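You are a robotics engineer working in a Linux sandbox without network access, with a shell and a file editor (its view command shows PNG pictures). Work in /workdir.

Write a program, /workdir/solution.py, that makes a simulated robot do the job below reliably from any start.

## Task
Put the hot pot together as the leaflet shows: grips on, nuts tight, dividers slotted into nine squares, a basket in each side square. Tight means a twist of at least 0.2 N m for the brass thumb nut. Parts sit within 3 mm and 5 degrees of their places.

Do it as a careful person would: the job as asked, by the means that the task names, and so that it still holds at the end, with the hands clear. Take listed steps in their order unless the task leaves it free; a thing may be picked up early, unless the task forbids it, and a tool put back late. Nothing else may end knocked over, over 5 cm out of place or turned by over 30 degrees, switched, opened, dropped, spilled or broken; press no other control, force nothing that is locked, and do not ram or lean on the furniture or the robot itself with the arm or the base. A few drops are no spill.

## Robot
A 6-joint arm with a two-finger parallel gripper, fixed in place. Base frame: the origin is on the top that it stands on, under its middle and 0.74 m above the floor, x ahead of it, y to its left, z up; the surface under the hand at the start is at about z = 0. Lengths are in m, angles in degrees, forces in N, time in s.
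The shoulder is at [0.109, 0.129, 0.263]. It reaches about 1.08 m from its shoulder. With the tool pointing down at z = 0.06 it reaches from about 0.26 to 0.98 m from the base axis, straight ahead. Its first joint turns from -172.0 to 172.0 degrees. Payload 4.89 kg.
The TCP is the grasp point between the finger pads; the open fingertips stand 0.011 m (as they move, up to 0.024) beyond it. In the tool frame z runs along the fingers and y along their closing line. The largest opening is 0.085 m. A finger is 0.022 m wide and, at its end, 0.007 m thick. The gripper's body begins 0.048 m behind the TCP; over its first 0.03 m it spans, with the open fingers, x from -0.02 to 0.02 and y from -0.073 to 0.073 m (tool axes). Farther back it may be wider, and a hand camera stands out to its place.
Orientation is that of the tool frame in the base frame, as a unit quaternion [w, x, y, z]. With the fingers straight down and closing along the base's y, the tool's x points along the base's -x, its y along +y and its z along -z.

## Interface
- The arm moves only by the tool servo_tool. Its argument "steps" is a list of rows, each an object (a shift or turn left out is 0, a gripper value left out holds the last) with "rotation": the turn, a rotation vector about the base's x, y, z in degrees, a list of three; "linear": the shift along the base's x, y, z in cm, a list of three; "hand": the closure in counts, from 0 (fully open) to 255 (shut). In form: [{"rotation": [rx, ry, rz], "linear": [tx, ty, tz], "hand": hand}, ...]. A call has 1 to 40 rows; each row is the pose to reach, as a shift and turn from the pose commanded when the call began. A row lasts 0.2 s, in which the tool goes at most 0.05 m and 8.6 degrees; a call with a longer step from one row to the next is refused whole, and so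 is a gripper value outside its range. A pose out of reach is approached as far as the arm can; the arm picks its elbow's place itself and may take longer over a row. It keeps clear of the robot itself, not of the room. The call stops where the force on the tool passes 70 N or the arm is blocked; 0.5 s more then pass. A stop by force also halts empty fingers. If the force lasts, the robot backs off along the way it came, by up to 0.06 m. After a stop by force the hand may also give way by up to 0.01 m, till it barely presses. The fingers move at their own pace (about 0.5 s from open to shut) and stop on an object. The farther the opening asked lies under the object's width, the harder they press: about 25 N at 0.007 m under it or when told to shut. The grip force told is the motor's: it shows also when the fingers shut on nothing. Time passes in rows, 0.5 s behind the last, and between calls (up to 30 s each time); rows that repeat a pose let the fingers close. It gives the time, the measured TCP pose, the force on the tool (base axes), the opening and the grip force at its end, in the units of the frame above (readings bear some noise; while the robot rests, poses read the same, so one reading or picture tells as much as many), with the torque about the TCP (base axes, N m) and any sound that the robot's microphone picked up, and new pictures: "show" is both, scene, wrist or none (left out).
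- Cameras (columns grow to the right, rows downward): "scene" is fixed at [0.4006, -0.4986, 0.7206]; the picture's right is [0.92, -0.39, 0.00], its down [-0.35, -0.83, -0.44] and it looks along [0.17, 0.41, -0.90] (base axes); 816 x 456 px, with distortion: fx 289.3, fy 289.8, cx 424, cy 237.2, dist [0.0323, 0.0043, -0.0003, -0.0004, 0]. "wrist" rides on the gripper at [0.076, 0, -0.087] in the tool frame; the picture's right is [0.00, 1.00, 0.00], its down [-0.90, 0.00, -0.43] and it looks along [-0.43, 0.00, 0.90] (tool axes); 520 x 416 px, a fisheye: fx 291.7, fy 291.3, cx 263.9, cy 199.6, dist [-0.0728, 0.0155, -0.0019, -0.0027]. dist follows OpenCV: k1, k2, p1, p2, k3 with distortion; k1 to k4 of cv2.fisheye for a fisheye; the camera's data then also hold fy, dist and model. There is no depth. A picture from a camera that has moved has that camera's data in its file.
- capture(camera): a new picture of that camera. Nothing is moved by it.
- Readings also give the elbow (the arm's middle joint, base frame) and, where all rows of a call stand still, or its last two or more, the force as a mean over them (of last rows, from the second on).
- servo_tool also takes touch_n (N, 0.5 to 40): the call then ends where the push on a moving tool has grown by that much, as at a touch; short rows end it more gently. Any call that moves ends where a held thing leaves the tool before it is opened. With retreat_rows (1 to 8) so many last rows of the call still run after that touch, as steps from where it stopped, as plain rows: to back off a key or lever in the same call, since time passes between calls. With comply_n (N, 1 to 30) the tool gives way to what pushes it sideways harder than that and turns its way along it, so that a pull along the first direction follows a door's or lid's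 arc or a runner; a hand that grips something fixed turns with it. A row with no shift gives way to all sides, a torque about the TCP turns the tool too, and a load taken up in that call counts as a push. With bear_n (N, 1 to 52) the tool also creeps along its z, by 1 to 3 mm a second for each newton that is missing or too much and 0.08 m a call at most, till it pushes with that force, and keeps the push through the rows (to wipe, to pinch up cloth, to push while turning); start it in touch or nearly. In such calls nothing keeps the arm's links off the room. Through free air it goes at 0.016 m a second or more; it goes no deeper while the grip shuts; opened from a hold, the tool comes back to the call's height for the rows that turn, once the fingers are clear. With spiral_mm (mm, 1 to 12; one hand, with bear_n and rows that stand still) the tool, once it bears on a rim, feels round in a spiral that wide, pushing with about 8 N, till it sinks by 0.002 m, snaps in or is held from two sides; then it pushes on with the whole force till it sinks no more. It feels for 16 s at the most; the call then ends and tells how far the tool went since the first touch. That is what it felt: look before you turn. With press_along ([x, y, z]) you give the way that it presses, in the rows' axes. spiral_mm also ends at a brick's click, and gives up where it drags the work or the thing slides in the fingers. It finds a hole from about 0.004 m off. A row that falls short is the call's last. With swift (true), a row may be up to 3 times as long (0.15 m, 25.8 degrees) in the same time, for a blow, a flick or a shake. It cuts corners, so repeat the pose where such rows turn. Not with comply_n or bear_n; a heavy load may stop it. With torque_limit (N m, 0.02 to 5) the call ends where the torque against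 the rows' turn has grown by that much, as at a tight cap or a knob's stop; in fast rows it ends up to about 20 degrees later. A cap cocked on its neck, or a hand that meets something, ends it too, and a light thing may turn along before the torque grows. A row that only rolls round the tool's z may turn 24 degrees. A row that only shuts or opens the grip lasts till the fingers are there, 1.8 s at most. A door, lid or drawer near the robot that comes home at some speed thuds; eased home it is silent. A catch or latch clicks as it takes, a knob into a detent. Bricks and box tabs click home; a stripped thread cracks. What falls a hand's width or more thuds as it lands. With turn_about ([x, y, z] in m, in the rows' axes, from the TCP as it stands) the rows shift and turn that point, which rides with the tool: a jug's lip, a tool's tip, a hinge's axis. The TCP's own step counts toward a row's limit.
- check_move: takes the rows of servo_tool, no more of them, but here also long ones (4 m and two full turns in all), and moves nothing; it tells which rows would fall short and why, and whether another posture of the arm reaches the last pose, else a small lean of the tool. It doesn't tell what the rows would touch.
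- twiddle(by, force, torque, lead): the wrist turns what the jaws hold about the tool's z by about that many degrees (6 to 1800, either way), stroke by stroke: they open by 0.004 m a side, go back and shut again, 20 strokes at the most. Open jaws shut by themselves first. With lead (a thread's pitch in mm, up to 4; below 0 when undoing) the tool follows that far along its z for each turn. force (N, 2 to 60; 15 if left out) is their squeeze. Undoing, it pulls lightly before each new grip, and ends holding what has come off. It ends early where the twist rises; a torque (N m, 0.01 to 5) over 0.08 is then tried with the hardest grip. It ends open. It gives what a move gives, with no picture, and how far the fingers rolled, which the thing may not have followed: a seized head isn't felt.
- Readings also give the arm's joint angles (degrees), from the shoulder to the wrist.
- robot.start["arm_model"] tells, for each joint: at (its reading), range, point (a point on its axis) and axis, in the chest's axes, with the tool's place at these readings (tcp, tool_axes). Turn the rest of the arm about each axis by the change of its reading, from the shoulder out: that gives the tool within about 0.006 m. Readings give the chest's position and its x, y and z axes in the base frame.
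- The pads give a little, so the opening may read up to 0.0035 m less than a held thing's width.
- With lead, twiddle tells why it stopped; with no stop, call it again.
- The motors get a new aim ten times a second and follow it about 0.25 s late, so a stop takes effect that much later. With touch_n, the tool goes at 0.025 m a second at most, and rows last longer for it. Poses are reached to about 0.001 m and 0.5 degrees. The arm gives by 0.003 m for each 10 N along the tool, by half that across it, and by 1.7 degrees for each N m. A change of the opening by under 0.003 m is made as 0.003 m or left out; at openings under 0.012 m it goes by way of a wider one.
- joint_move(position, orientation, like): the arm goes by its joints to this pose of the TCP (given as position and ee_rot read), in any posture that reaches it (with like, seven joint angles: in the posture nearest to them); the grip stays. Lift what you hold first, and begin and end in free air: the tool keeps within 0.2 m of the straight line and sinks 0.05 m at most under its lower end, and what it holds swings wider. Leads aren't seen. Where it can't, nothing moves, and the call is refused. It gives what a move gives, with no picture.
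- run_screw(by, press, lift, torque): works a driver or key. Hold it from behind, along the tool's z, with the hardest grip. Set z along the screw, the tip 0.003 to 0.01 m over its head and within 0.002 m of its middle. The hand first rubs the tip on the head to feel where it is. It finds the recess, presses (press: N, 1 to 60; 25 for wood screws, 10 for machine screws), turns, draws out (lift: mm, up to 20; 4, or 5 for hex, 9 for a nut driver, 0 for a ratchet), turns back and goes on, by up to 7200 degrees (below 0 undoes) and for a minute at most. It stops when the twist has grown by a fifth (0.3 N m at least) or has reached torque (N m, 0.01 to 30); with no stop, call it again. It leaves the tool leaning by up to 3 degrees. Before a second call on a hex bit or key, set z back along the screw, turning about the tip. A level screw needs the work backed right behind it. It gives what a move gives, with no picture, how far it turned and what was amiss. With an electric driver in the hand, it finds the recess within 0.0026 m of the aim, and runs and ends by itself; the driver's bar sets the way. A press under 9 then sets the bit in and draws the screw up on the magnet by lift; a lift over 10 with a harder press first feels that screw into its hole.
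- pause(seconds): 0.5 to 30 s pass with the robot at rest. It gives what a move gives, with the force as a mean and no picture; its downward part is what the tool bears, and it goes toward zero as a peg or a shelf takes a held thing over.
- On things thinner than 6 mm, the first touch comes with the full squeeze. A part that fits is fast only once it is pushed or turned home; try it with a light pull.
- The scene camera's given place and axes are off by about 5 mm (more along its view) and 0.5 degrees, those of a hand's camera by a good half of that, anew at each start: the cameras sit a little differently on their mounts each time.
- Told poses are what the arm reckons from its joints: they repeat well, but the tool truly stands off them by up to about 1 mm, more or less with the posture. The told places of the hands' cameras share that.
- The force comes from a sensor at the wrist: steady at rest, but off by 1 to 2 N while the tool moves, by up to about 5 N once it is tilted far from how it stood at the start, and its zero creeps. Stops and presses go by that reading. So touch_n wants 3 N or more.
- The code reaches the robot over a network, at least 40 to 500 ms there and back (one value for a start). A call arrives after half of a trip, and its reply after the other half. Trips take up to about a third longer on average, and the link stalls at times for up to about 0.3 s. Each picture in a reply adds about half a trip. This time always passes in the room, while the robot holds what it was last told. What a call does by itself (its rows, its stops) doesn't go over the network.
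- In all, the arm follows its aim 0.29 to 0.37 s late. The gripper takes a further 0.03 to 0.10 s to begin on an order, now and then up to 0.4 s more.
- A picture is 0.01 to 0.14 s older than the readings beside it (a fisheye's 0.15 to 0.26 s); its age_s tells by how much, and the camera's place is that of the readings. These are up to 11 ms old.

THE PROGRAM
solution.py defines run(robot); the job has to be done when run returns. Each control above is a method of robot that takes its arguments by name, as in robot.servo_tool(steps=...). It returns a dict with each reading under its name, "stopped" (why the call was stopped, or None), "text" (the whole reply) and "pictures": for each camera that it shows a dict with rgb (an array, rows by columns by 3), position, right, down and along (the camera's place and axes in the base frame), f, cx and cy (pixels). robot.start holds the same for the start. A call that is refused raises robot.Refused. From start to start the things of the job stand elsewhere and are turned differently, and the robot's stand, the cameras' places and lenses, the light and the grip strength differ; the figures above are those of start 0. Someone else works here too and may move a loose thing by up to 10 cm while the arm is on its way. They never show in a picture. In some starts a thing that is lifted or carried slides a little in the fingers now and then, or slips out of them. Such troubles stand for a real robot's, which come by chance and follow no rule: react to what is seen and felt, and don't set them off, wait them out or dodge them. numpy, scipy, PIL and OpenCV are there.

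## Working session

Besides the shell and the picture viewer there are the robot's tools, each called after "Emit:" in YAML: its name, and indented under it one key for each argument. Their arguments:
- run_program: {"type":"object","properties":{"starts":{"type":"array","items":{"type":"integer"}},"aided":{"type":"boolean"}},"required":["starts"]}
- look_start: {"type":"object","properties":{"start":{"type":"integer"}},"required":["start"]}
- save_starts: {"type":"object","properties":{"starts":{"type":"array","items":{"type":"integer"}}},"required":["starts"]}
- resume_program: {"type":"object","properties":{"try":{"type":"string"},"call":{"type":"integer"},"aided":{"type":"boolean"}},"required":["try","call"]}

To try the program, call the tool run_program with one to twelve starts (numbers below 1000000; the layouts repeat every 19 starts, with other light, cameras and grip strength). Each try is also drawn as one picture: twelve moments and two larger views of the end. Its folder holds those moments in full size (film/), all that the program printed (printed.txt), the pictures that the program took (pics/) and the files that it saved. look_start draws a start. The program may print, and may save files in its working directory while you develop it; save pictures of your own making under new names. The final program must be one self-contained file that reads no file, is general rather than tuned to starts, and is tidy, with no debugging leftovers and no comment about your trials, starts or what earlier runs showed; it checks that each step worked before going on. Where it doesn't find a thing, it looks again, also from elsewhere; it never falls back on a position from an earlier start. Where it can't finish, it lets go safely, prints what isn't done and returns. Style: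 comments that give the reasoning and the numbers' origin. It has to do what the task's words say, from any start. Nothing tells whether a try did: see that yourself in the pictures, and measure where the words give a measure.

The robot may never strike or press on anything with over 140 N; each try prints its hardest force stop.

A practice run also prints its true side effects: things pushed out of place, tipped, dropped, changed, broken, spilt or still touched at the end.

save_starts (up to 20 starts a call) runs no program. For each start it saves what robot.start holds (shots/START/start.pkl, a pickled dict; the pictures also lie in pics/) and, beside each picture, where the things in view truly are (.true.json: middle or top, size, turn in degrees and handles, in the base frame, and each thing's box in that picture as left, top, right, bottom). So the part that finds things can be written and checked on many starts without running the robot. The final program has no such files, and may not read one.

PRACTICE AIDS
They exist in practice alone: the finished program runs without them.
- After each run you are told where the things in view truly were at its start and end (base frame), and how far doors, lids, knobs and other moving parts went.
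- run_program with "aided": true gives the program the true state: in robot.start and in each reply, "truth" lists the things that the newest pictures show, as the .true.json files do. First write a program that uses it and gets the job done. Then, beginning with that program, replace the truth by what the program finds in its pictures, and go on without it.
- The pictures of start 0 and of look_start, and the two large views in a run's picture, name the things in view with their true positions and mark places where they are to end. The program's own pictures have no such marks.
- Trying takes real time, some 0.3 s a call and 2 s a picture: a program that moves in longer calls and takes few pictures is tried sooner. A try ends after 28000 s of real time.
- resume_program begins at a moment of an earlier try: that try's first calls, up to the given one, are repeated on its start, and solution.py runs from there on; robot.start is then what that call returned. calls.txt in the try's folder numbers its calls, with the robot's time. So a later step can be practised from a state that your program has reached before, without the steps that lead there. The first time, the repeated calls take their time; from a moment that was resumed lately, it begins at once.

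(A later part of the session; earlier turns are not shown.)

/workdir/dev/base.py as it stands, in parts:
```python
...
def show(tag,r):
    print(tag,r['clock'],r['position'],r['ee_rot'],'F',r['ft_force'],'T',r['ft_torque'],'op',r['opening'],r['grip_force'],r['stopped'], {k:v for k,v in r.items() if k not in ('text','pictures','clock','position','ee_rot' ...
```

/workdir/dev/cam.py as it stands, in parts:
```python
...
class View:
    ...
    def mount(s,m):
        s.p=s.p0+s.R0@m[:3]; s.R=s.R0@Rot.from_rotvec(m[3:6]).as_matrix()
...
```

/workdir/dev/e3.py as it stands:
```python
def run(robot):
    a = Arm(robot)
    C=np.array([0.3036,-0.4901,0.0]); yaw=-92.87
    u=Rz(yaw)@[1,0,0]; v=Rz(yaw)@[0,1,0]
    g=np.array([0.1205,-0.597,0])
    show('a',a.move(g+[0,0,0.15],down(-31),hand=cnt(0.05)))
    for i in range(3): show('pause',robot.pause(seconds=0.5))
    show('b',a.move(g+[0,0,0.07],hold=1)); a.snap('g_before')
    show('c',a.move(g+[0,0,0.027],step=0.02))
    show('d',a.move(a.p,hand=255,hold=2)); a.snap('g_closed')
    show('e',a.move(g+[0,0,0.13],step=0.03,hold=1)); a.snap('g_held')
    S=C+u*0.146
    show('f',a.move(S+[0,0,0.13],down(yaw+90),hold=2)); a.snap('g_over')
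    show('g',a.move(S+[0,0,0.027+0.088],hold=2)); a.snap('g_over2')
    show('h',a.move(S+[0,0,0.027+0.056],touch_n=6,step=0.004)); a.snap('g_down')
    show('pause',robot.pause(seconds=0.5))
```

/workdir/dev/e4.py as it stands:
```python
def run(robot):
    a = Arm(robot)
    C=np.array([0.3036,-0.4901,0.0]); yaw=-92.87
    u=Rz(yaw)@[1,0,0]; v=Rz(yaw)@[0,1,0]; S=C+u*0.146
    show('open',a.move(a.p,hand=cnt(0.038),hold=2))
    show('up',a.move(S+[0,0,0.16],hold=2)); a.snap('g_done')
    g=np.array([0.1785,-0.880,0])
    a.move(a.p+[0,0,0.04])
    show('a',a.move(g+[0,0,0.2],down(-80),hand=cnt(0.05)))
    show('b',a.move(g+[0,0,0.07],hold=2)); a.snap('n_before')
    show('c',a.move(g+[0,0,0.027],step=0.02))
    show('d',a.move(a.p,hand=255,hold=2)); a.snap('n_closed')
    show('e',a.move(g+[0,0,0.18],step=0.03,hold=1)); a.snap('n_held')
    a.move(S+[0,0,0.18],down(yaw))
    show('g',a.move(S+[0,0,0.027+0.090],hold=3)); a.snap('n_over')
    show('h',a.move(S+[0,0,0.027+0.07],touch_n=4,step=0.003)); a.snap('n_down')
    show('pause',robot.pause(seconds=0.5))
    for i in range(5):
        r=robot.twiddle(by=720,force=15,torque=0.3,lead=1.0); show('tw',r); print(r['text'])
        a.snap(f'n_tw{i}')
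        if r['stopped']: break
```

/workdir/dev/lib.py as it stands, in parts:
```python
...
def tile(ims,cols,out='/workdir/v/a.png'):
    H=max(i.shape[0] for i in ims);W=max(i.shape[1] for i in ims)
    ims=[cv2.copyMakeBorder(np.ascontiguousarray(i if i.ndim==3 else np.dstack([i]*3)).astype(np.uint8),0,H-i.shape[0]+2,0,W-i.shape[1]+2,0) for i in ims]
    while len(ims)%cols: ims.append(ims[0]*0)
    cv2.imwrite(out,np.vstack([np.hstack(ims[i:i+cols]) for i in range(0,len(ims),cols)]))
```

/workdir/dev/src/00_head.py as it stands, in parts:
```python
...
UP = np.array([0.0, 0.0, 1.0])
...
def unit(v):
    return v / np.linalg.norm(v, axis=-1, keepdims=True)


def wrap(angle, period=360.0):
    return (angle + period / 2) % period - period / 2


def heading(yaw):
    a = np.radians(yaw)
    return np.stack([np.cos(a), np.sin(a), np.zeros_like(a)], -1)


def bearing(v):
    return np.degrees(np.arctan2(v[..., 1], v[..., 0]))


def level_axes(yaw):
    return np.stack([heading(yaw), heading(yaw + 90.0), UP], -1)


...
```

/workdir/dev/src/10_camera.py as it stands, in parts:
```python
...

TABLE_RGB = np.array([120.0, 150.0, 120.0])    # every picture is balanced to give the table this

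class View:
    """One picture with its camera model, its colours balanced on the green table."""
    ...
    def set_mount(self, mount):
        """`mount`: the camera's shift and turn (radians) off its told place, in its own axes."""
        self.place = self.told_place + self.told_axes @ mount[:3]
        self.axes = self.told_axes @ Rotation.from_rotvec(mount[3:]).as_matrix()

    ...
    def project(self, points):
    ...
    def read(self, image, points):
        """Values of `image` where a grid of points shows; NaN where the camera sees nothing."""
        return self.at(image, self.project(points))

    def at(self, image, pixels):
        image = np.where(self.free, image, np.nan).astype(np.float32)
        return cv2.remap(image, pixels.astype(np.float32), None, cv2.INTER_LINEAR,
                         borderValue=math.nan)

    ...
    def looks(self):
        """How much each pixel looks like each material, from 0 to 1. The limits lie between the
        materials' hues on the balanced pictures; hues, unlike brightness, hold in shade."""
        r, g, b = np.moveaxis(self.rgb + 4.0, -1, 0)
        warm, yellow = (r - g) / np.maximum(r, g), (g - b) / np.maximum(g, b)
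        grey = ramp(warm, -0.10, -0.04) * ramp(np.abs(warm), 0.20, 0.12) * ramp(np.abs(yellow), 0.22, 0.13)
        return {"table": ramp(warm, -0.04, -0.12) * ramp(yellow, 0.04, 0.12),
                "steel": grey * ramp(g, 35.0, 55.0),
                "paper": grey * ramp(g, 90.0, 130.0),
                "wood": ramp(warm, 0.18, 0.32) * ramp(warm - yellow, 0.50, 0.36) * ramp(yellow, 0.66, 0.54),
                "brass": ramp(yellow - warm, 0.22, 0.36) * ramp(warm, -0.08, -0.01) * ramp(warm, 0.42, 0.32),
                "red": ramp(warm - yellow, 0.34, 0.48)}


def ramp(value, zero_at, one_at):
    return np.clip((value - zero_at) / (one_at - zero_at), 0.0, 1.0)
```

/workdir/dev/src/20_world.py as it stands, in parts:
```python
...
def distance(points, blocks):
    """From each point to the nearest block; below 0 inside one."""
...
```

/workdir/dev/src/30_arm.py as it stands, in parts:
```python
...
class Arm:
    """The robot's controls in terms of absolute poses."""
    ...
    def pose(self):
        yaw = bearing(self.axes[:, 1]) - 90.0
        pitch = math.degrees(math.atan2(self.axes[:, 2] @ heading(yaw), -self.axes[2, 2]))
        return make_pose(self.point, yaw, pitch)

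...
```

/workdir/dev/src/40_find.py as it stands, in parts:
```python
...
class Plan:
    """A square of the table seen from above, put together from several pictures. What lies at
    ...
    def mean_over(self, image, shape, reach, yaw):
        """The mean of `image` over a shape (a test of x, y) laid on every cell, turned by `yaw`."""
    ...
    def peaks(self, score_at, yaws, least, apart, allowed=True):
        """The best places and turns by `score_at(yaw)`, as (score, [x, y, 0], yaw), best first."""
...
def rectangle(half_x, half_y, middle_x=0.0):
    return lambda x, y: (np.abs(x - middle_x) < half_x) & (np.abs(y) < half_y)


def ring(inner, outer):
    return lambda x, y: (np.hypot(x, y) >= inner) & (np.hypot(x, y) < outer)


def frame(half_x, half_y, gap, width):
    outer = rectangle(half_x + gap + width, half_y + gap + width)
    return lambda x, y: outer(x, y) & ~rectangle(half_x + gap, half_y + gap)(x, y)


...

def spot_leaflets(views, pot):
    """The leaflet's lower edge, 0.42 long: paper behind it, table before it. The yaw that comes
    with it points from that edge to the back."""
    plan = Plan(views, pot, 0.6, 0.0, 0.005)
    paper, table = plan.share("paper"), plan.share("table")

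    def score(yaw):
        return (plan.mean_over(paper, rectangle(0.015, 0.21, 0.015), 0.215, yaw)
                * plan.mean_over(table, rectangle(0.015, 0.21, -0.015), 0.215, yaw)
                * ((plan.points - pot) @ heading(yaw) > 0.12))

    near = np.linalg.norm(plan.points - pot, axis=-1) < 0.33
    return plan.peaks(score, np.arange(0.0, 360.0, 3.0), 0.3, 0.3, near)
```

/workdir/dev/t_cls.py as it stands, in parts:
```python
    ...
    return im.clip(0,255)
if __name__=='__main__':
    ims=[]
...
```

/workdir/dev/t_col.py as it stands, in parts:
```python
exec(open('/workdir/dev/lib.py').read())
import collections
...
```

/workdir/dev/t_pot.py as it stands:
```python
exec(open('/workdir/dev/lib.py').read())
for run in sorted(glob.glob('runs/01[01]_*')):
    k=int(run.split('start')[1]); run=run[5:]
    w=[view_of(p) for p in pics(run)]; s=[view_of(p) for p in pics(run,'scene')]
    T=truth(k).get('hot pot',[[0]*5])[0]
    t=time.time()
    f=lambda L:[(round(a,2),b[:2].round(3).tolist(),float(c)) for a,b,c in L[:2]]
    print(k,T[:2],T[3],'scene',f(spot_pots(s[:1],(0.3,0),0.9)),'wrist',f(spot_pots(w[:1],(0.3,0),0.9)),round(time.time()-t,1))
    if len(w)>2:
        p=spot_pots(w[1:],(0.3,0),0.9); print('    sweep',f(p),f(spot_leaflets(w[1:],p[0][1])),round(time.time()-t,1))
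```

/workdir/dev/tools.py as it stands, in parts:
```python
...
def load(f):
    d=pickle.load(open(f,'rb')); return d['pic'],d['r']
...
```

```bash
cd /workdir; python3 - <<'E'
s=open('dev/src/10_camera.py').read()
s=s.replace("TABLE_RGB = np.array([120.0, 150.0, 120.0])    # every picture is balanced to give the table this","TABLE_RGB = np.array([128.0, 150.0, 128.0])    # balancing the table to this makes the steel grey")
a=s.index('        """How much each pixel'); b=s.index('def ramp')
s=s[:a]+'''        """How much each pixel looks like each material, from 0 to 1. The limits lie between the
        materials' hues, which hold in shade. As (warm, yellow): table (-0.14, 0.14), steel (0, 0),
        grip (0.31, 0.23), rack (0.18, 0.27), brass (0.18, 0.58), a basket's knob (0.63, 0.18)."""
        r, g, b = np.moveaxis(cv2.GaussianBlur(self.rgb, (3, 3), 0.6) + 4.0, -1, 0)
        warm, yellow = (r - g) / np.maximum(r, g), (g - b) / np.maximum(g, b)
        grey = ramp(warm, -0.09, -0.04) * ramp(warm, 0.16, 0.10) * ramp(np.abs(yellow), 0.17, 0.11)
        return {"table": ramp(warm, -0.04, -0.09) * ramp(yellow, 0.02, 0.07),
                "steel": grey * ramp(g, 35.0, 50.0),
                "paper": grey * ramp(g, 90.0, 130.0),
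                "wood": ramp(warm, 0.14, 0.22) * ramp(np.abs(warm - yellow - 0.08), 0.19, 0.12),
                "brass": ramp(yellow - warm, 0.20, 0.30) * ramp(warm, -0.06, 0.0),
                "red": ramp(warm - yellow, 0.20, 0.32) * ramp(warm, 0.25, 0.35)}


'''+s[b:]
open('dev/src/10_camera.py','w').write(s)
E
python3 dev/t_pot.py
```

```text
19 [0.58, -0.306] -180.0 scene [(0.63, [0.57, -0.31], 0.0), (0.33, [0.435, -0.625], 56.0)] wrist [(0.71, [0.575, -0.305], 0.0), (0.35, [0.44, -0.585], 48.0)] 1.1
    sweep [(0.64, [0.57, -0.305], 0.0), (0.34, [0.43, -0.56], 152.0)] [(0.91, [0.57, -0.505], 276.0)] 2.7
20 [0, 0] 0 scene [(0.79, [0.34, -0.545], 76.0), (0.29, [-0.105, -0.7], 88.0)] wrist [(0.33, [0.33, -0.55], 76.0)] 1.0
21 [0.506, -0.242] 139.0 scene [(0.34, [0.465, -0.205], 100.0), (0.29, [0.205, -0.4], 140.0)] wrist [(0.25, [0.565, 0.515], 168.0)] 1.0
    sweep [(0.71, [0.5, -0.235], 140.0), (0.38, [0.73, 0.035], 176.0)] [(0.94, [0.265, -0.425], 225.0), (0.9, [0.805, -0.11], 45.0)] 2.4
22 [0.303, -0.489] -93.0 scene [(0.79, [0.3, -0.49], 88.0), (0.34, [0.59, -0.665], 140.0)] wrist [(0.32, [0.285, -0.485], 16.0)] 1.0
23 [0, 0] 0 scene [(0.73, [0.31, -0.49], 88.0), (0.36, [0.56, -0.52], 172.0)] wrist [(0.3, [0.58, -0.55], 116.0), (0.28, [0.595, -0.295], 52.0)] 1.1
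    sweep [(0.69, [0.31, -0.49], 88.0), (0.32, [0.575, -0.28], 152.0)] [(0.87, [0.525, -0.41], 0.0), (0.31, [0.54, -0.71], 6.0)] 2.6
24 [0.541, -0.202] 27.0 scene [(0.52, [0.54, -0.205], 28.0), (0.33, [0.595, 0.05], 84.0)] wrist [(0.54, [0.53, -0.205], 28.0), (0.3, [0.3, -0.545], 132.0)] 1.1
    sweep [(0.71, [0.535, -0.2], 28.0), (0.33, [0.62, 0.095], 20.0)] [(0.89, [0.675, -0.035], 45.0)] 2.7
25 [0.318, -0.536] -78.0 scene [(0.49, [0.325, -0.53], 104.0), (0.3, [-0.125, -0.715], 88.0)] wrist [(0.33, [0.28, -0.515], 0.0)] 1.1
26 [0.269, 0.568] 19.0 scene [(0.77, [0.27, 0.58], 20.0), (0.45, [-0.06, 0.405], 68.0)] wrist [(0.71, [0.27, 0.56], 20.0), (0.24, [0.61, 0.35], 112.0)] 1.0
27 [0.515, -0.179] 40.0 scene [(0.74, [0.51, -0.18], 40.0), (0.35, [0.705, 0.075], 96.0)] wrist [(0.28, [0.245, -0.5], 144.0)] 1.1
    sweep [(0.73, [0.51, -0.175], 40.0), (0.35, [0.695, 0.08], 176.0)] [(0.89, [0.76, -0.05], 45.0), (0.34, [0.295, -0.425], 213.0)] 2.6
28 [0.532, -0.15] -40.0 scene [(0.47, [0.515, -0.155], 140.0), (0.37, [0.78, -0.11], 0.0)] wrist [(0.4, [0.53, -0.145], 140.0), (0.24, [0.61, 0.1], 24.0)] 1.0
    sweep [(0.73, [0.525, -0.145], 140.0), (0.37, [0.635, 0.08], 60.0)] [(0.78, [0.685, -0.07], 45.0)] 2.4
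29 [0.564, -0.165] -117.0 scene [(0.54, [0.555, -0.165], 60.0), (0.3, [0.875, -0.15], 172.0)] wrist [(0.38, [0.55, -0.175], 64.0), (0.29, [0.44, -0.645], 132.0)] 1.1
    sweep [(0.66, [0.555, -0.165], 64.0), (0.4, [0.74, 0.025], 32.0)] [(0.89, [0.82, -0.115], 45.0)] 2.5
30 [0.561, -0.169] 59.0 scene [(0.51, [0.55, -0.17], 60.0), (0.33, [0.805, -0.135], 0.0)] wrist [(0.29, [0.325, -0.535], 132.0), (0.26, [0.555, -0.175], 60.0)] 1.0
    sweep [(0.68, [0.56, -0.17], 60.0), (0.38, [0.7, 0.07], 60.0)] [(0.84, [0.76, -0.075], 45.0)] 2.5
31 [0, 0] 0 scene [(0.79, [0.29, -0.41], 16.0), (0.33, [0.585, -0.58], 132.0)] wrist [(0.48, [0.3, -0.42], 20.0), (0.31, [0.565, -0.31], 24.0)] 1.1
    sweep [(0.73, [0.29, -0.41], 16.0), (0.36, [0.565, -0.33], 16.0)] [(0.87, [0.51, -0.47], 0.0)] 2.5
32 [0.309, -0.487] -175.0 scene [(0.76, [0.3, -0.5], 4.0), (0.35, [0.565, -0.545], 156.0)] wrist [(0.29, [-0.195, -0.74], 84.0), (0.28, [-0.205, -0.59], 100.0)] 1.1
33 [0.606, 0.189] -136.0 scene [(0.33, [0.84, 0.19], 176.0), (0.3, [0.55, 0.21], 136.0)] wrist [(0.28, [0.32, 0.48], 44.0), (0.27, [0.58, 0.185], 40.0)] 1.1
    sweep [(0.55, [0.6, 0.185], 44.0), (0.35, [0.69, -0.045], 12.0)] [(0.63, [0.755, 0.125], 315.0), (0.34, [0.54, -0.085], 315.0)] 2.6
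34 [0, 0] 0 scene [(0.75, [0.32, -0.445], 88.0), (0.35, [0.545, -0.575], 148.0)] wrist [(0.46, [0.335, -0.445], 88.0), (0.22, [0.555, -0.34], 32.0)] 1.0
35 [0.204, 0.557] -170.0 scene [(0.77, [0.205, 0.555], 12.0), (0.3, [-0.1, 0.46], 88.0)] wrist [(0.49, [0.2, 0.56], 12.0)] 1.0
36 [0.305, -0.45] -90.0 scene [(0.78, [0.31, -0.45], 92.0), (0.3, [-0.11, -0.45], 88.0)] wrist [(0.29, [0.27, -0.505], 8.0), (0.29, [-0.155, -0.74], 88.0)] 1.0
37 [0, 0] 0 scene [(0.72, [0.34, -0.475], 88.0), (0.35, [0.56, -0.615], 132.0)] wrist [(0.22, [0.31, -0.475], 148.0)] 1.0
```

```bash
cd /workdir; python3 - <<'E'
s=open('dev/src/10_camera.py').read()
s=s.replace('''                "brass": ramp(''','''                "rack": ramp(warm, 0.03, 0.09) * ramp(np.abs(warm - yellow + 0.09), 0.19, 0.12) * ramp(yellow, 0.12, 0.18),
                "brass": ramp(''')
open('dev/src/10_camera.py','w').write(s)
s=open('dev/src/40_find.py').read()
a=s.index('def spot_leaflets')
s=s[:a]+'''def spot_leaflets(views, pot):
    """The leaflet's lower edge, 0.42 long: paper behind it, table before it and past its ends
    (which tells it from the table's own edge). The yaw points from that edge to the back."""
    plan = Plan(views, pot, 0.6, 0.0, 0.005)
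    paper, table = plan.share("paper"), plan.share("table")

    def past_ends(x, y):
        return rectangle(0.015, 0.245, 0.015)(x, y) & (np.abs(y) > 0.215)

    def score(yaw):
        return (plan.mean_over(paper, rectangle(0.015, 0.21, 0.015), 0.215, yaw)
                * plan.mean_over(table, rectangle(0.015, 0.21, -0.015), 0.215, yaw)
                * (0.3 + 0.7 * plan.mean_over(table, past_ends, 0.25, yaw))
                * ((plan.points - pot) @ heading(yaw) > 0.12))

    near = np.linalg.norm(plan.points - pot, axis=-1) < 0.35
    return plan.peaks(score, np.arange(0.0, 360.0, 3.0), 0.35, 0.3, near)


# What each loose thing shows from above: material, height, its shape, a band round it that is
# free of that material, and the reach of both.
PATCHES = {"grip": ("wood", 0.012, rectangle(0.038, 0.012), frame(0.040, 0.014, 0.006, 0.008), 0.062),
           "nut": ("brass", 0.011, ring(0.003, 0.012), ring(0.020, 0.028), 0.028),
           "basket": ("red", 0.098, ring(0.0, 0.007), ring(0.020, 0.028), 0.028),
           "rack": ("rack", 0.020, ring(0.0, 0.060), ring(0.130, 0.160), 0.160)}


def spot_parts(views, kind, centre, half, blocks):
    """Things of a kind that lie clear of these obstacles. The table has to show round them,
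    which rules out the leaflet's drawings and the furniture."""
    material, height, shape, band, reach = PATCHES[kind]
    plan = Plan(views, centre, half + reach, height, 0.006 if kind == "rack" else 0.002)
    stuff = plan.share(material)
    allowed = plan.mean_over(plan.share("table"), band, reach, 0.0) > 0.25
    allowed &= np.linalg.norm((plan.points - centre)[..., :2], axis=-1) < half
    if blocks:
        allowed[allowed] = distance(plan.points[allowed] * [1, 1, 0], blocks) > 0.006

    def score(yaw):
        return plan.mean_over(stuff, shape, reach, yaw) - plan.mean_over(stuff, band, reach, yaw)

    yaws = np.arange(0.0, 180.0, 6.0) if kind == "grip" else [0.0]
    return plan.peaks(score, yaws, 0.4, 0.75 * reach, allowed)


def spot_dividers(views, rack):
    """The dividers' faces mirror the table and the rack, but their top edges show as grey lines."""
    plan = Plan(views, rack, 0.2, RACK_TOP, 0.001)
    steel = plan.share("steel")

    def score(yaw):
        return (plan.mean_over(steel, rectangle(0.101, 0.0013), 0.11, yaw)
                - plan.mean_over(steel, frame(0.101, 0.0013, 0.003, 0.005), 0.11, yaw))

    near = np.linalg.norm((plan.points - rack)[..., :2], axis=-1) < 0.11
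    rough = plan.peaks(score, np.arange(0.0, 180.0, 2.0), 0.12, 1.0, near)
    if not rough:
        return []
    found = []
    for peak in plan.peaks(score, rough[0][2] + np.arange(-3.0, 3.1, 0.5), 0.3, 0.02, near):
        # A line also fits fairly well when shifted along itself; keep the best on each line.
        if all(abs((peak[1] - other[1]) @ heading(other[2] + 90.0)) > 0.015 for other in found):
            found.append(peak)
    return found


'''
open('dev/src/40_find.py','w').write(s)
E
cat > dev/src/05_parts.py <<'E'
# ---------------------------------------------------------------------------------- the parts
# Sizes as measured in the hand camera's pictures. A thing's origin is the middle of its foot and
# its x runs along its length; the pot's x runs through both lugs.

RIM_RADIUS, RIM_TOP, POT_FLOOR = 0.1158, 0.0717, 0.004
LUG_END, LUG_HALF_WIDTH, LUG_TOP = 0.160, 0.033, 0.058
STUD_X, STUD_TOP = 0.146, 0.084
GRIP_HALF, GRIP_HEIGHT, HOLE_PITCH = (0.040, 0.014), 0.014, 0.025
NUT_RADIUS, NUT_HEIGHT = 0.013, 0.014
DIVIDER_HALF, DIVIDER_HEIGHT, SLOT_X = 0.103, 0.058, 0.036
RACK_TOP = 0.068                               # of the dividers that stand in it
BASKET_RADIUS, BASKET_RIM = 0.027, 0.046
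KNOB_RADIUS, KNOB_FOOT, KNOB_TOP = 0.008, 0.080, 0.110
SQUARE_X = 0.0737                              # midway between a divider and the pot's wall
LEAFLET_HALF, LEAFLET_TOP, LEAFLET_DEPTH = 0.21, 0.265, 0.195


class Thing:
    def __init__(self, kind, place, axes):
        self.kind, self.place, self.axes = kind, np.array(place, float), axes

    @property
    def yaw(self):
        return bearing(self.axes[:, 1]) - 90.0

    def point(self, local):
        return self.place + np.asarray(local, float) @ self.axes.T

    def moved(self, change):
        """A copy shifted and turned (radians) along its own axes."""
        return Thing(self.kind, self.point(change[:3]),
                     self.axes @ Rotation.from_rotvec(change[3:6]).as_matrix())


def upright(kind, place, yaw):
    return Thing(kind, place, level_axes(yaw))


E
cat > dev/src/50_measure.py <<'E'
# ---------------------------------------------------------------------------------- measuring

def circle(radius, count, middle_x=0.0):
    """Points on a level circle, and the outward direction at each."""
    out = heading(np.arange(count) * 360.0 / count)
    return out * radius + [middle_x, 0.0, 0.0], out


def sides(start, end, outward, count):
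    """Points on a level line and on its mirror image through the origin."""
    points, out = np.linspace([*start, 0.0], [*end, 0.0], count), np.tile([*outward, 0.0], (count, 1))
    return np.vstack([points, -points]), np.vstack([out, -out])


def silhouette(eye, curve, low, high, rounding=0.0):
    """The outline of an upright prism with rounded edges: its lower edge where a side faces the
    eye, else its upper one. Rows of (point, direction along the edge, direction outward)."""
    points, out = curve
    facing = ((eye - points) * out).sum(1) > 0
    core = points - rounding * out + np.where(facing, low + rounding, high - rounding)[:, None] * UP
    along = np.cross(UP, out)
    normal = unit(np.cross(along, core - eye))
    normal *= np.sign((normal * out).sum(1))[:, None]
    return np.stack([core + rounding * normal, along, normal], 1)


def hole(eye, radius, middle_x, top):
    points, out = circle(radius, 16, middle_x)
    return silhouette(eye, (points, -out), top, top)


def pot_outline(eye, with_grips):
    """The rim where the table shows behind it, and what is bare of the lugs."""
    points, out = circle(RIM_RADIUS, 180)
    clear = out @ eye < RIM_RADIUS - 0.016
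    curves = [sides((0.121, y), (0.129 if with_grips else 0.157, y), (0, np.sign(y)), 8 if with_grips else 18)
              for y in (LUG_HALF_WIDTH, -LUG_HALF_WIDTH)]
    if not with_grips:
        curves.append(sides((LUG_END, -0.029), (LUG_END, 0.029), (1, 0), 24))
    return np.vstack([silhouette(eye, (points[clear], out[clear]), 0.0, RIM_TOP, 0.0064)]
                     + [silhouette(eye, curve, LUG_TOP - 0.003, LUG_TOP) for curve in curves])


def grip_outline(eye):
    x, y = GRIP_HALF
    curves = [sides((0.004 - x, y), (x - 0.004, y), (0, 1), 24), sides((x, 0.003 - y), (x, y - 0.003), (1, 0), 16)]
    return np.vstack([silhouette(eye, curve, 0.0, GRIP_HEIGHT) for curve in curves]
                     + [hole(eye, 0.0033, k * HOLE_PITCH, GRIP_HEIGHT) for k in (-1, 0, 1)])


def nut_outline(eye):
    return np.vstack([silhouette(eye, circle(NUT_RADIUS, 64), 0.0, NUT_HEIGHT),
                      hole(eye, 0.0033, 0.0, NUT_HEIGHT)])


def knob_outline(eye):
    return silhouette(eye, circle(KNOB_RADIUS, 48), KNOB_FOOT, KNOB_TOP, 0.003)


# For each kind: its outline, a mix of red, green and blue that is higher on it than beside it,
# and the least step in that mix that counts as its edge (about a third of the step in good light).
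OUTLINES = {"pot": (functools.partial(pot_outline, with_grips=False), (0.5, -1.0, 0.5), 9.0),
            "pot with grips": (functools.partial(pot_outline, with_grips=True), (0.5, -1.0, 0.5), 9.0),
            "grip": (grip_outline, (1.0, -1.0, 0.0), 10.0),
            "nut": (nut_outline, (1.0, 0.0, -1.0), 18.0),
            "basket": (knob_outline, (1.0, -1.0, 0.0), 20.0)}


def trace(view, thing, reach):
    """Looks for the thing's outline within `reach` pixels of where it should show. Returns the
    outline's points that were found, the pixels and normals there, and how many were in sight."""
    outline, mix, least = OUTLINES[thing.kind]
    points, along, out = np.moveaxis(outline((view.place - thing.place) @ thing.axes), 1, 0)
    pixels = view.project(thing.point(points))
    tangent = unit(view.project(thing.point(points + 1e-4 * along)) - pixels)
    normal = tangent[:, ::-1] * [1, -1]
    normal *= np.sign(((view.project(thing.point(points + 1e-4 * out)) - pixels) * normal).sum(1))[:, None]

    offsets = np.arange(-reach - 4.0, reach + 4.1, 0.5)
    across = pixels[:, None] + normal[:, None] * offsets[:, None]
    image = np.where(view.burnt, np.nan, view.rgb @ np.float32(mix))
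    profile = np.mean([view.at(image, across + side * tangent[:, None]) for side in (-1, 0, 1)], axis=0)
    in_sight = np.isfinite(view.at(view.rgb[..., 0], pixels[None]))[0]

    # The edge is the strongest step down; its place follows from the area under that step.
    windows = np.lib.stride_tricks.sliding_window_view(profile, 17, axis=1)
    drop = np.nan_to_num(windows[..., 2:8].mean(-1) - windows[..., 9:15].mean(-1), nan=-1.0)
    best = drop.argmax(1)
    window = windows[np.arange(len(best)), best]
    inside, outside = window[:, 1:4].mean(1), window[:, 13:16].mean(1)
    step = np.maximum(inside - outside, 1e-6)
    shift = 0.5 * (((window[:, 4:13] - outside[:, None]) / step[:, None]).sum(1) - 4.5)
    found = (step > least) & (np.abs(shift) < 1.0)
    edges = pixels + normal * (offsets[best + 8] + shift)[:, None]
    return points[found], edges[found], normal[found], in_sight.sum()


def spread(x, y, z, about_x, about_y, about_z):
    """How far a thing may be from where it is thought to be, along and about its own axes."""
    return np.array([x, y, z, *np.radians([about_x, about_y, about_z])])


ON_TABLE = spread(0.02, 0.02, 0.0003, 0.05, 0.05, 10.0)
MOUNT = spread(0.003, 0.003, 0.003, 0.3, 0.3, 0.3)     # as the robot's description gives it


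def fit(views, thing, leeway, reaches=(8, 4, 2), calibrate=False):
    """Moves a thing, and with `calibrate` also the camera's mount, till its outline lies on the
    edges in the pictures. Returns the thing, the share of the outline that then lies within a
    pixel of an edge, and the mount."""
    scale = np.concatenate([leeway, MOUNT]) if calibrate else leeway
    state = np.zeros(len(scale))
    for reach in reaches:
        traces = [trace(view, thing.moved(state * scale), reach) for view in views]

        def misses(state):
            moved = thing.moved(state * scale)
            for view in views if calibrate else ():
                view.set_mount(state[6:] * MOUNT)
            return np.concatenate([((view.project(moved.point(points)) - edges) * normals).sum(1)
                                   for view, (points, edges, normals, _) in zip(views, traces)])

        def costs(state):
            # Edges are good to about half a pixel; those much farther off are someone else's.
            soft = max(0.5, reach / 5)
            miss = misses(state) / soft
            return np.concatenate([np.sign(miss) * np.sqrt(np.log1p(miss ** 2)), state])

        state = least_squares(costs, state, max_nfev=25).x
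    share = (np.abs(misses(state)) < 1.0).sum() / max(1, sum(t[3] for t in traces))
    return thing.moved(state * scale), share, (state * scale)[6:]


E
cat > dev/t_fit.py <<'E'
exec(open('/workdir/dev/lib.py').read())
def V(f,m=np.zeros(6)):
    d=pickle.load(open(f,'rb')); return View(d['pic'],d['last']['opening'],m),d['last']
def draw(v,t,s=2):
    im=cv2.resize(v.rgb[:,:,::-1].clip(0,255).astype(np.uint8),None,fx=s,fy=s,interpolation=cv2.INTER_CUBIC)
    p,e,n,_=trace(v,t,2); uv=v.project(t.point(p)); r=((e-uv)*n).sum(1)
    for a,b,c in zip(uv,n,r):
        cv2.line(im,tuple(((a+.5)*s-.5).round().astype(int).tolist()),tuple(((a+.5+b*c*8)*s-.5).round().astype(int).tolist()),(0,0,255) if c>0 else (255,0,0),1)
    return im
def rep(t): return f"{t.place*1e3} yaw {t.yaw:.2f} tilt {np.degrees(t.axes[2,:2])}"
if __name__=='__main__':
    vs=[V(f)[0] for f in sorted(glob.glob('runs/004_start3/pot*.pkl'))]
    t0=time.time(); pot,sh,m=fit(vs,upright('pot',(0.3,-0.485,0),88),ON_TABLE,(14,8,4,2),True)
    print(rep(pot),sh,m[:3]*1e3,np.degrees(m[3:]),time.time()-t0)
    ims=[]
    FREE=spread(.02,.02,.002,.05,.05,10)
    for f in ['009_start3/d0_over','009_start3/d2_done','009_start3/b_done','005_start3/g_over']:
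        v,_=V('runs/'+f+'.pkl',m); t,sh,_=fit([v],pot,FREE); print(f,rep(t),sh)
    H=spread(.01,.002,.01,1,10,2)
    for f in 'g_before g_closed g_held g_over g_over2'.split():
        v,r=V(f'runs/005_start3/{f}.pkl',m)
        class Rb: start=r
        a=Arm(Rb); g=upright('grip',(0.12,-0.596,0),149) if f=='g_before' else upright('grip',a.point-0.027*UP,a.pose[3])
        for L in ([ON_TABLE,H] if f in('g_before','g_closed') else [H]):
            t,sh,_=fit([v],g,L); print(f,rep(t),round(sh,2),'in tool',(t.place-a.point)@a.axes*1e3,round(wrap(t.yaw-a.pose[3],180),2))
        if f in('g_before','g_over'): ims.append(draw(v,t,4)[500:1400,700:1400])
    H=spread(.01,.002,.01,1,10,.01)
    for f in 'n_before n_closed n_held n_over'.split():
        v,r=V(f'runs/006_start3/{f}.pkl',m)
        class Rb: start=r
        a=Arm(Rb); g=upright('nut',a.point*[1,1,0] if f=='n_before' else a.point-0.026*UP,a.pose[3])
        for L in ([ON_TABLE,H] if f in('n_before','n_closed') else [H]):
            t,sh,_=fit([v],g,L); print(f,rep(t),round(sh,2),'in tool',(t.place-a.point)@a.axes*1e3)
        if f in('n_before','n_held'): ims.append(draw(v,t,6)[1100:1900,1250:1950])
    for f in 'b0_before b0_closed b1_before b1_closed'.split():
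        v,r=V(f'runs/009_start3/{f}.pkl',m)
        class Rb: start=r
        a=Arm(Rb); g=upright('basket',a.point*[1,1,0],a.pose[3])
        t,sh,_=fit([v],g,ON_TABLE); print(f,rep(t),round(sh,2),'in tool',(t.place-a.point)@a.axes*1e3)
        if f[1]=='0': ims.append(draw(v,t,4)[500:1300,700:1400])
    tile(ims,3)
E
python3 dev/t_fit.py
```

```text
[ 303.6582 -490.0889   -0.0406] yaw 87.15 tilt [ 0.0231 -0.1681] 0.7838709677419354 [-0.5154 -2.612  -2.3468] [-0.1473 -0.009   0.0786] 0.2681303024291992
009_start3/d0_over [ 303.6486 -490.3511    0.019 ] yaw 87.13 tilt [-0.0277 -0.1643] 0.712707182320442
009_start3/d2_done [ 303.5173 -490.1932   -0.1785] yaw 87.09 tilt [ 0.021  -0.1923] 0.8544061302681992
009_start3/b_done [ 303.7817 -490.2811   -0.4195] yaw 87.01 tilt [ 0.0085 -0.1976] 0.844106463878327
005_start3/g_over [ 303.8727 -489.7088   -0.2975] yaw 87.49 tilt [ 0.0191 -0.1606] 0.47
g_before [ 120.2893 -597.0708   -0.0993] yaw -211.50 tilt [-0.0029 -0.0004] 0.99 in tool [-0.7863 -0.5098 69.7971] -0.76
g_before [ 120.3943 -597.097    -0.2791] yaw -211.50 tilt [-0.1913 -0.1277] 0.99 in tool [-0.8902 -0.4793 69.9769] -0.76
g_closed [ 120.3657 -596.9141   -0.2739] yaw -31.22 tilt [-0.003   0.0011] 0.77 in tool [-0.3665 -0.1527 27.0731] -0.48
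g_closed [ 120.3952 -596.8727   -0.2842] yaw -31.21 tilt [-0.0177  0.1879] 0.78 in tool [-0.3707 -0.102  27.0836] -0.46
g_held [ 121.1473 -597.4547  102.381 ] yaw -31.32 tilt [ 0.593 -0.032] 0.78 in tool [-1.2133 -0.0491 27.9177] -0.58
g_over [ 296.8009 -635.8791  102.165 ] yaw -3.49 tilt [ 0.3608 -0.2387] 0.84 in tool [-0.3618 -0.3138 27.2352] -0.52
g_over2 [ 296.5301 -635.7909   87.7438] yaw -3.33 tilt [ 0.1846 -0.0975] 0.88 in tool [-0.136  -0.1383 27.156 ] -0.35
n_before [ 178.9774 -880.7538   -0.0788] yaw -103.49 tilt [0.0036 0.0028] 0.84 in tool [-1.2092  0.885  68.6734]
n_before [ 180.294  -887.6565  -12.2741] yaw -79.62 tilt [ 3.1412 -0.2157] 0.86 in tool [-8.2736  0.9665 80.8468]
n_closed [ 178.7217 -880.8406   -0.5972] yaw -104.76 tilt [0.004  0.0015] 0.76 in tool [-1.1162  0.5118 26.0926]
n_closed [ 180.3431 -889.9688  -12.1086] yaw -79.78 tilt [ 1.1789 -0.3559] 0.88 in tool [-10.4225   0.5162  37.5756]
n_held [ 180.4329 -890.5942  140.1382] yaw -79.78 tilt [ 1.4979 -0.2261] 0.84 in tool [-11.0562   0.4954  38.3268]
n_over [ 296.4984 -646.5773   76.8317] yaw -92.92 tilt [ 1.573  -0.1474] 0.88 in tool [-11.071    0.5598  38.1371]
b0_before [ 402.6969 -711.5611   -0.091 ] yaw -95.36 tilt [0.0021 0.0111] 1.0 in tool [  1.5675   0.6667 159.9884]
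b0_closed [ 403.0098 -712.0769   -0.0342] yaw -55.85 tilt [ 0.0004 -0.001 ] 0.71 in tool [  1.1048   0.7526 105.1319]
b1_before [ 224.5385 -769.7864   -0.0831] yaw -96.81 tilt [0.0023 0.0095] 0.96 in tool [  0.5498   1.496  159.8764]
b1_closed [ 224.5924 -769.9297   -0.0438] yaw -51.54 tilt [ 0.0008 -0.0007] 0.87 in tool [  0.1666   1.1262 105.1384]
```

View /workdir/v/a.png

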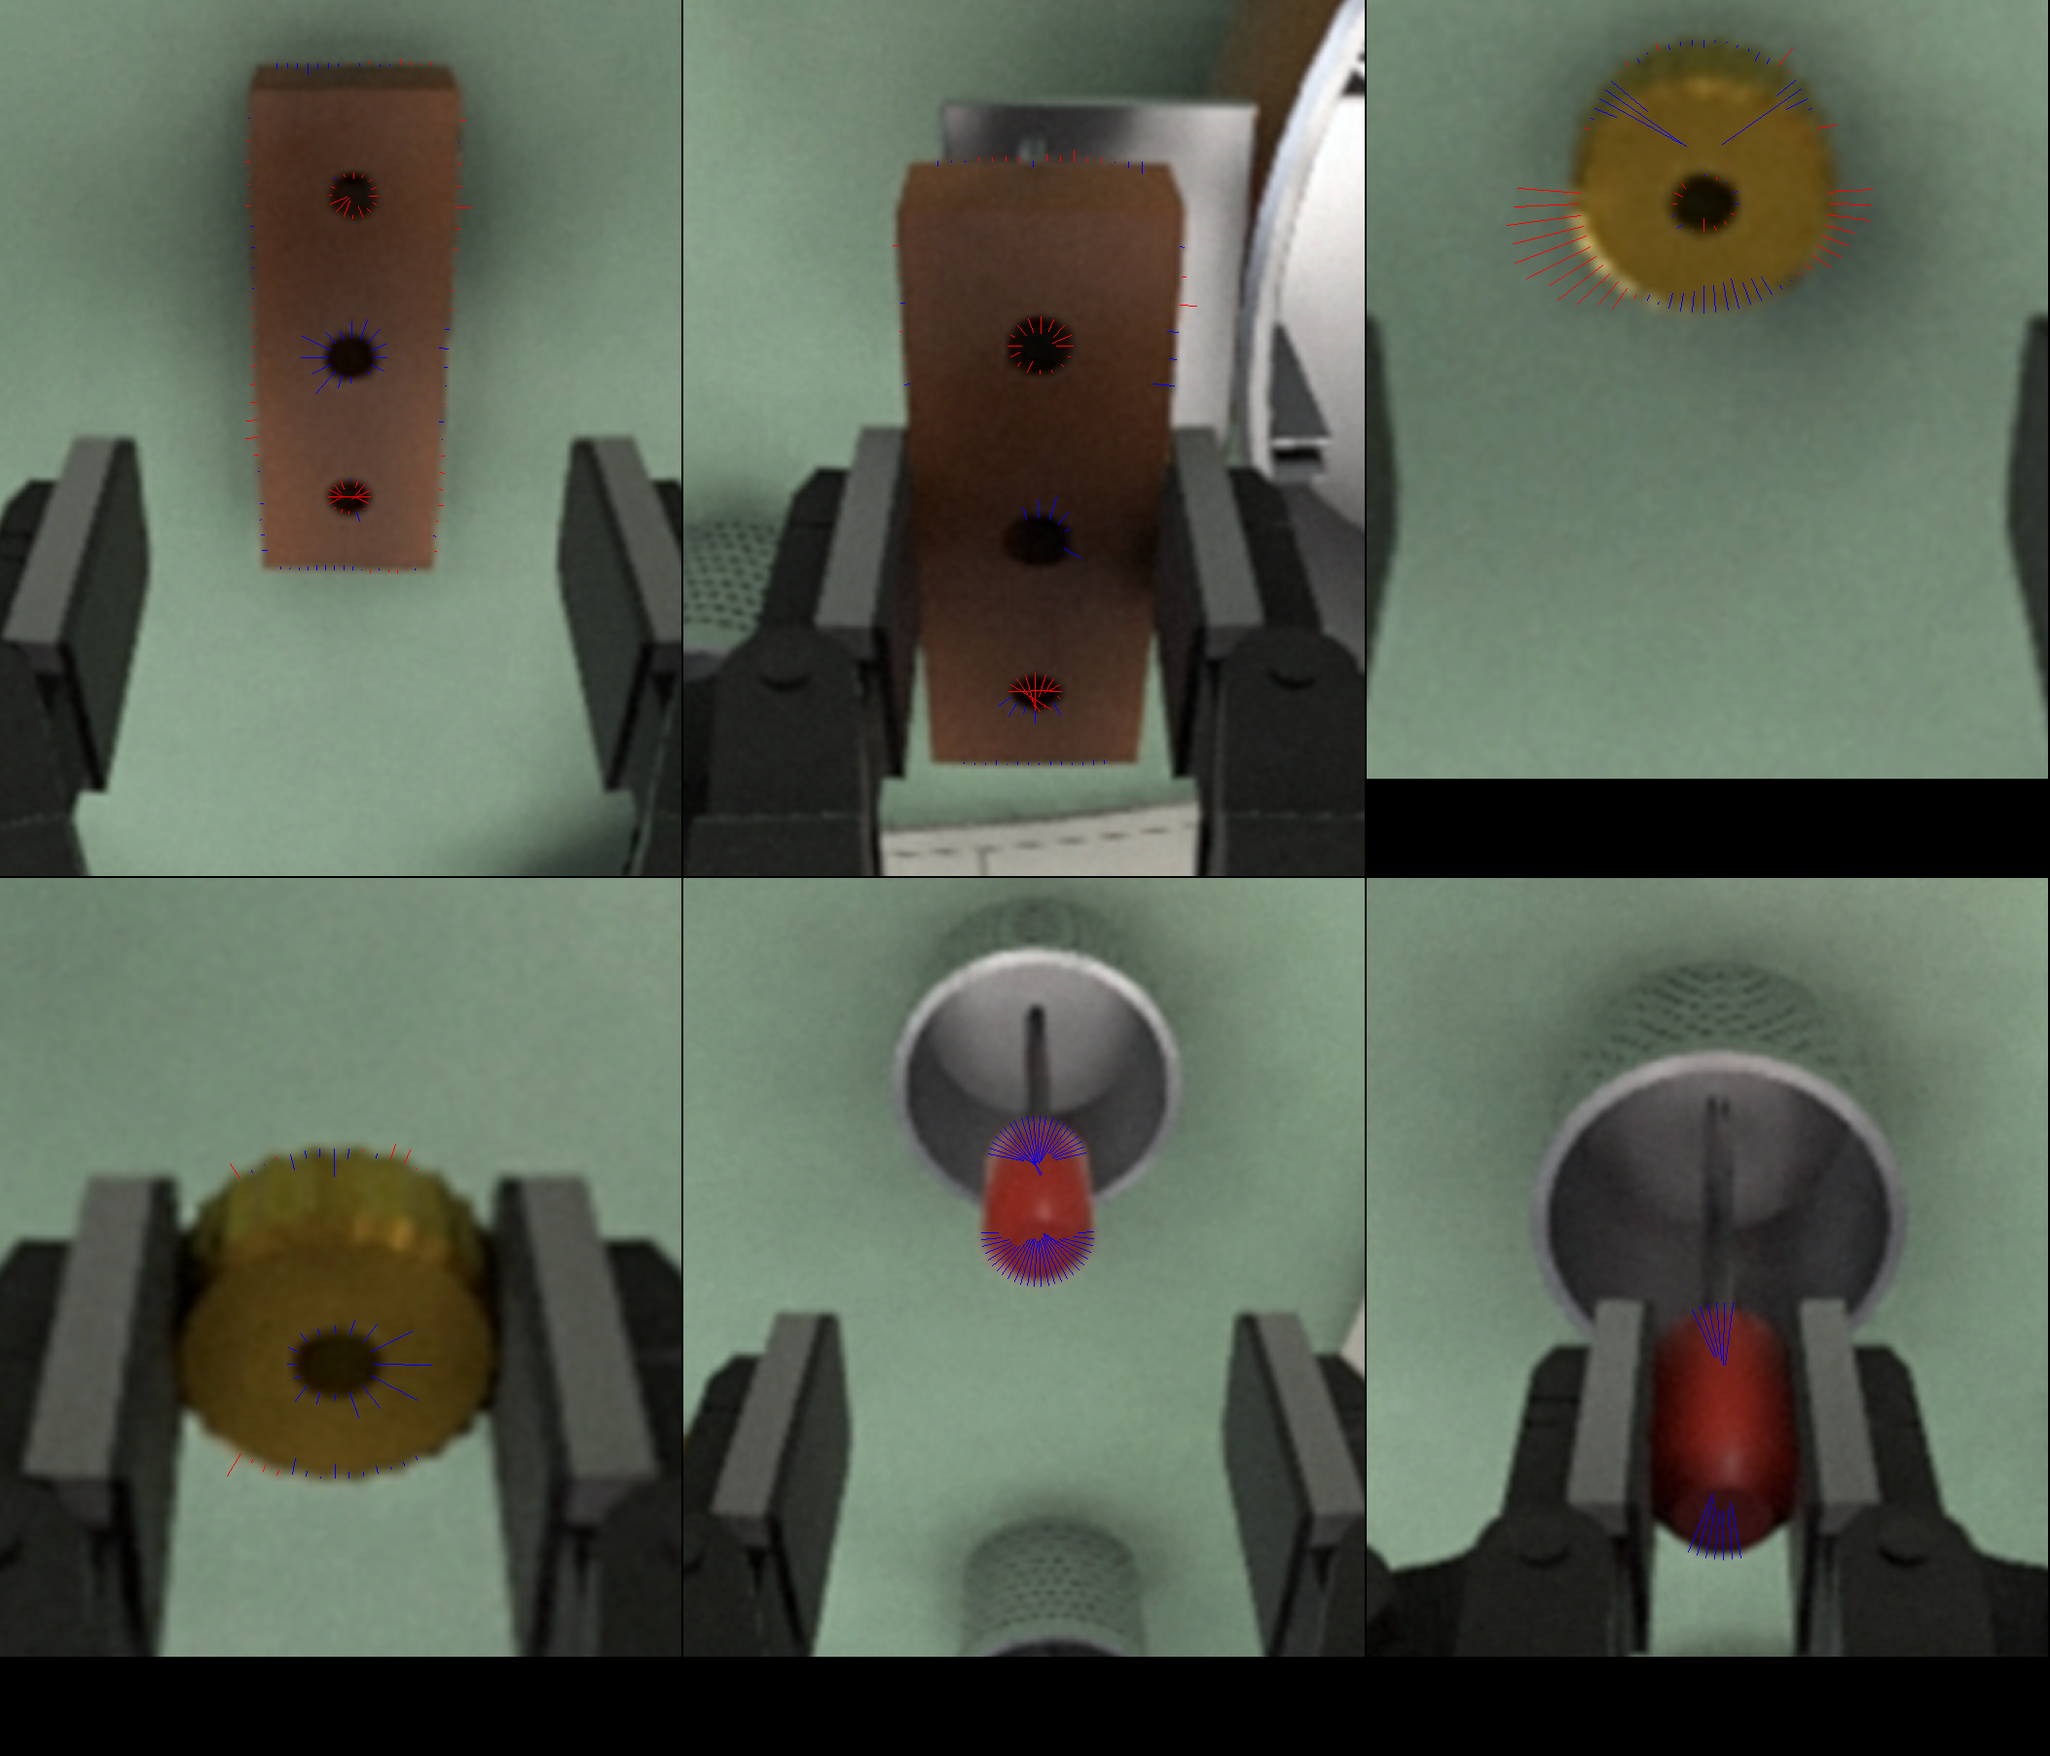

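```bash
cd /workdir; cat > dev/t_shape.py <<'E'
exec(open('/workdir/dev/t_fit.py').read().split("if __name__")[0])
from scipy.optimize import minimize
m=np.r_[np.array([-0.5154,-2.612,-2.3468])*1e-3,np.radians([-0.1473,-0.009,0.0786])]
def arm(r):
    class Rb: start=r
    return Arm(Rb)
def score(items,kind,outline,mix,least,detail=False):
    OUTLINES[kind]=(outline,mix,least); R=[]
    for v,g in items:
        t,sh,_=fit([v],g,ON_TABLE,(4,2)); p,e,n,_=trace(v,t,2); r=((e-v.project(t.point(p)))*n).sum(1); R.append(r)
        if detail: print('  ',rep(t),round(sh,2),len(r),np.median(r).round(2))
    R=np.concatenate(R); return np.mean(np.log1p((R/.3)**2))
nuts=[]
for f,p in (('006_start3/n_before',(.1789,-.8808)),('006_start3/n_closed',(.1789,-.8808)),('003_start3/nut',(.1789,-.8808))):
    v,r=V(f'runs/{f}.pkl',m); nuts.append((v,upright('nut',(*p,0),0)))
def nut(P): return lambda eye: np.vstack([silhouette(eye,circle(P[0]*1e-3,64),0.0,NUT_HEIGHT,P[1]*1e-3),hole(eye,P[2]*1e-3,0.0,NUT_HEIGHT)])
s=minimize(lambda P:score(nuts,'nut',nut(P),(1,0,-1),14),[13,2,3.4],method='Nelder-Mead',options=dict(maxfev=70,initial_simplex=[[13,2,3.4],[12.6,2,3.4],[13,3,3.4],[13,2,3.1]])); print('nut',s.x,s.fun); score(nuts,'nut',nut(s.x),(1,0,-1),14,True)
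bs=[]
for i,p in enumerate(((.4027,-.712),(.2245,-.7698),(.0595,-.721))):
    for f in('before','closed'): bs.append((V(f'runs/009_start3/b{i}_{f}.pkl',m)[0],upright('basket',(*p,0),0)))
def bk(P): return lambda eye: np.vstack([silhouette(eye,circle(P[0]*1e-3,48),P[1]*1e-3,KNOB_TOP,P[2]*1e-3),silhouette(eye,circle(P[3]*1e-3,96),P[4]*1e-3,P[5]*1e-3,0.001)])
x0=np.array([8,80,5,27,42,46.]); s=minimize(lambda P:score(bs,'basket',bk(P),(1,-1,0),10),x0,method='Nelder-Mead',options=dict(maxfev=160,initial_simplex=np.vstack([x0,x0+np.diag([.3,1,1.5,.5,1.5,1])]))); print('basket',s.x,s.fun); score(bs,'basket',bk(s.x),(1,-1,0),10,True)
ims=[draw(v,fit([v],g,ON_TABLE)[0],3)[350:1000,500:1100] for v,g in bs[:3]]
gs=[(V(f'runs/{f}.pkl',m)[0],upright('grip',(.1203,-.597,0),148.6)) for f in('005_start3/g_before','005_start3/g_closed','003_start3/grip')]
def gp(P):
    x,y=GRIP_HALF
    curves=[sides((0.004-x,y),(x-0.004,y),(0,1),24),sides((x,0.003-y),(x,y-0.003),(1,0),16)]
    return lambda eye: np.vstack([silhouette(eye,c,0.0,GRIP_HEIGHT,P[2]*1e-3) for c in curves]+[hole(eye,P[abs(k)]*1e-3,k*HOLE_PITCH,GRIP_HEIGHT) for k in(-1,0,1)])
x0=np.array([3.5,3,.3]); s=minimize(lambda P:score(gs,'grip',gp(P),(1,-1,0),8),x0,method='Nelder-Mead',options=dict(maxfev=60,initial_simplex=np.vstack([x0,x0+np.diag([.2,.2,.5])]))); print('grip',s.x,s.fun); score(gs,'grip',gp(s.x),(1,-1,0),8,True)
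tile(ims,3)
E
python3 dev/t_shape.py
```

```text
nut [12.6964  3.0592  2.8821] 1.1104783151118869
   [ 178.9397 -880.9142    0.0735] yaw -0.00 tilt [-0.0001 -0.0045] 0.82 80 0.05
   [ 178.6701 -880.9876   -0.0682] yaw -1.15 tilt [ 0.0001 -0.0043] 0.75 43 -0.06
   [ 178.5846 -881.1622    0.1603] yaw -0.01 tilt [-0.0009 -0.0053] 0.84 80 0.06
basket [ 8.5579 79.183   1.2037 28.2532 44.8923 44.2733] 0.5914573725078051
   [ 403.7206 -714.037     0.0653] yaw -2.65 tilt [-0.0056  0.0015] 0.71 113 0.0
   [ 403.3896 -714.6817    0.4514] yaw -0.12 tilt [-0.0044  0.0051] 0.79 61 0.06
   [ 225.8121 -772.1863    0.0751] yaw -2.28 tilt [-0.0024  0.0123] 0.69 112 -0.05
   [ 225.1047 -772.6816    0.3104] yaw -2.32 tilt [-0.0053 -0.    ] 0.81 59 0.05
   [  60.4508 -723.1162    0.0393] yaw 1.71 tilt [0.0013 0.0057] 0.69 112 -0.04
   [  60.5974 -723.5389    0.024 ] yaw -3.82 tilt [-0.0002 -0.0041] 0.78 57 0.02
grip [3.6338 3.2042 0.2876] 0.3255973321414071
   [ 120.2014 -597.025     0.0854] yaw -211.52 tilt [-0.0098 -0.0006] 1.0 128 0.03
   [ 120.2488 -596.8011   -0.0263] yaw -211.18 tilt [ 0.0031 -0.0008] 0.84 76 -0.06
   [ 120.0866 -596.6749    0.1185] yaw -211.48 tilt [-0.0079 -0.0018] 1.0 128 0.06
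```

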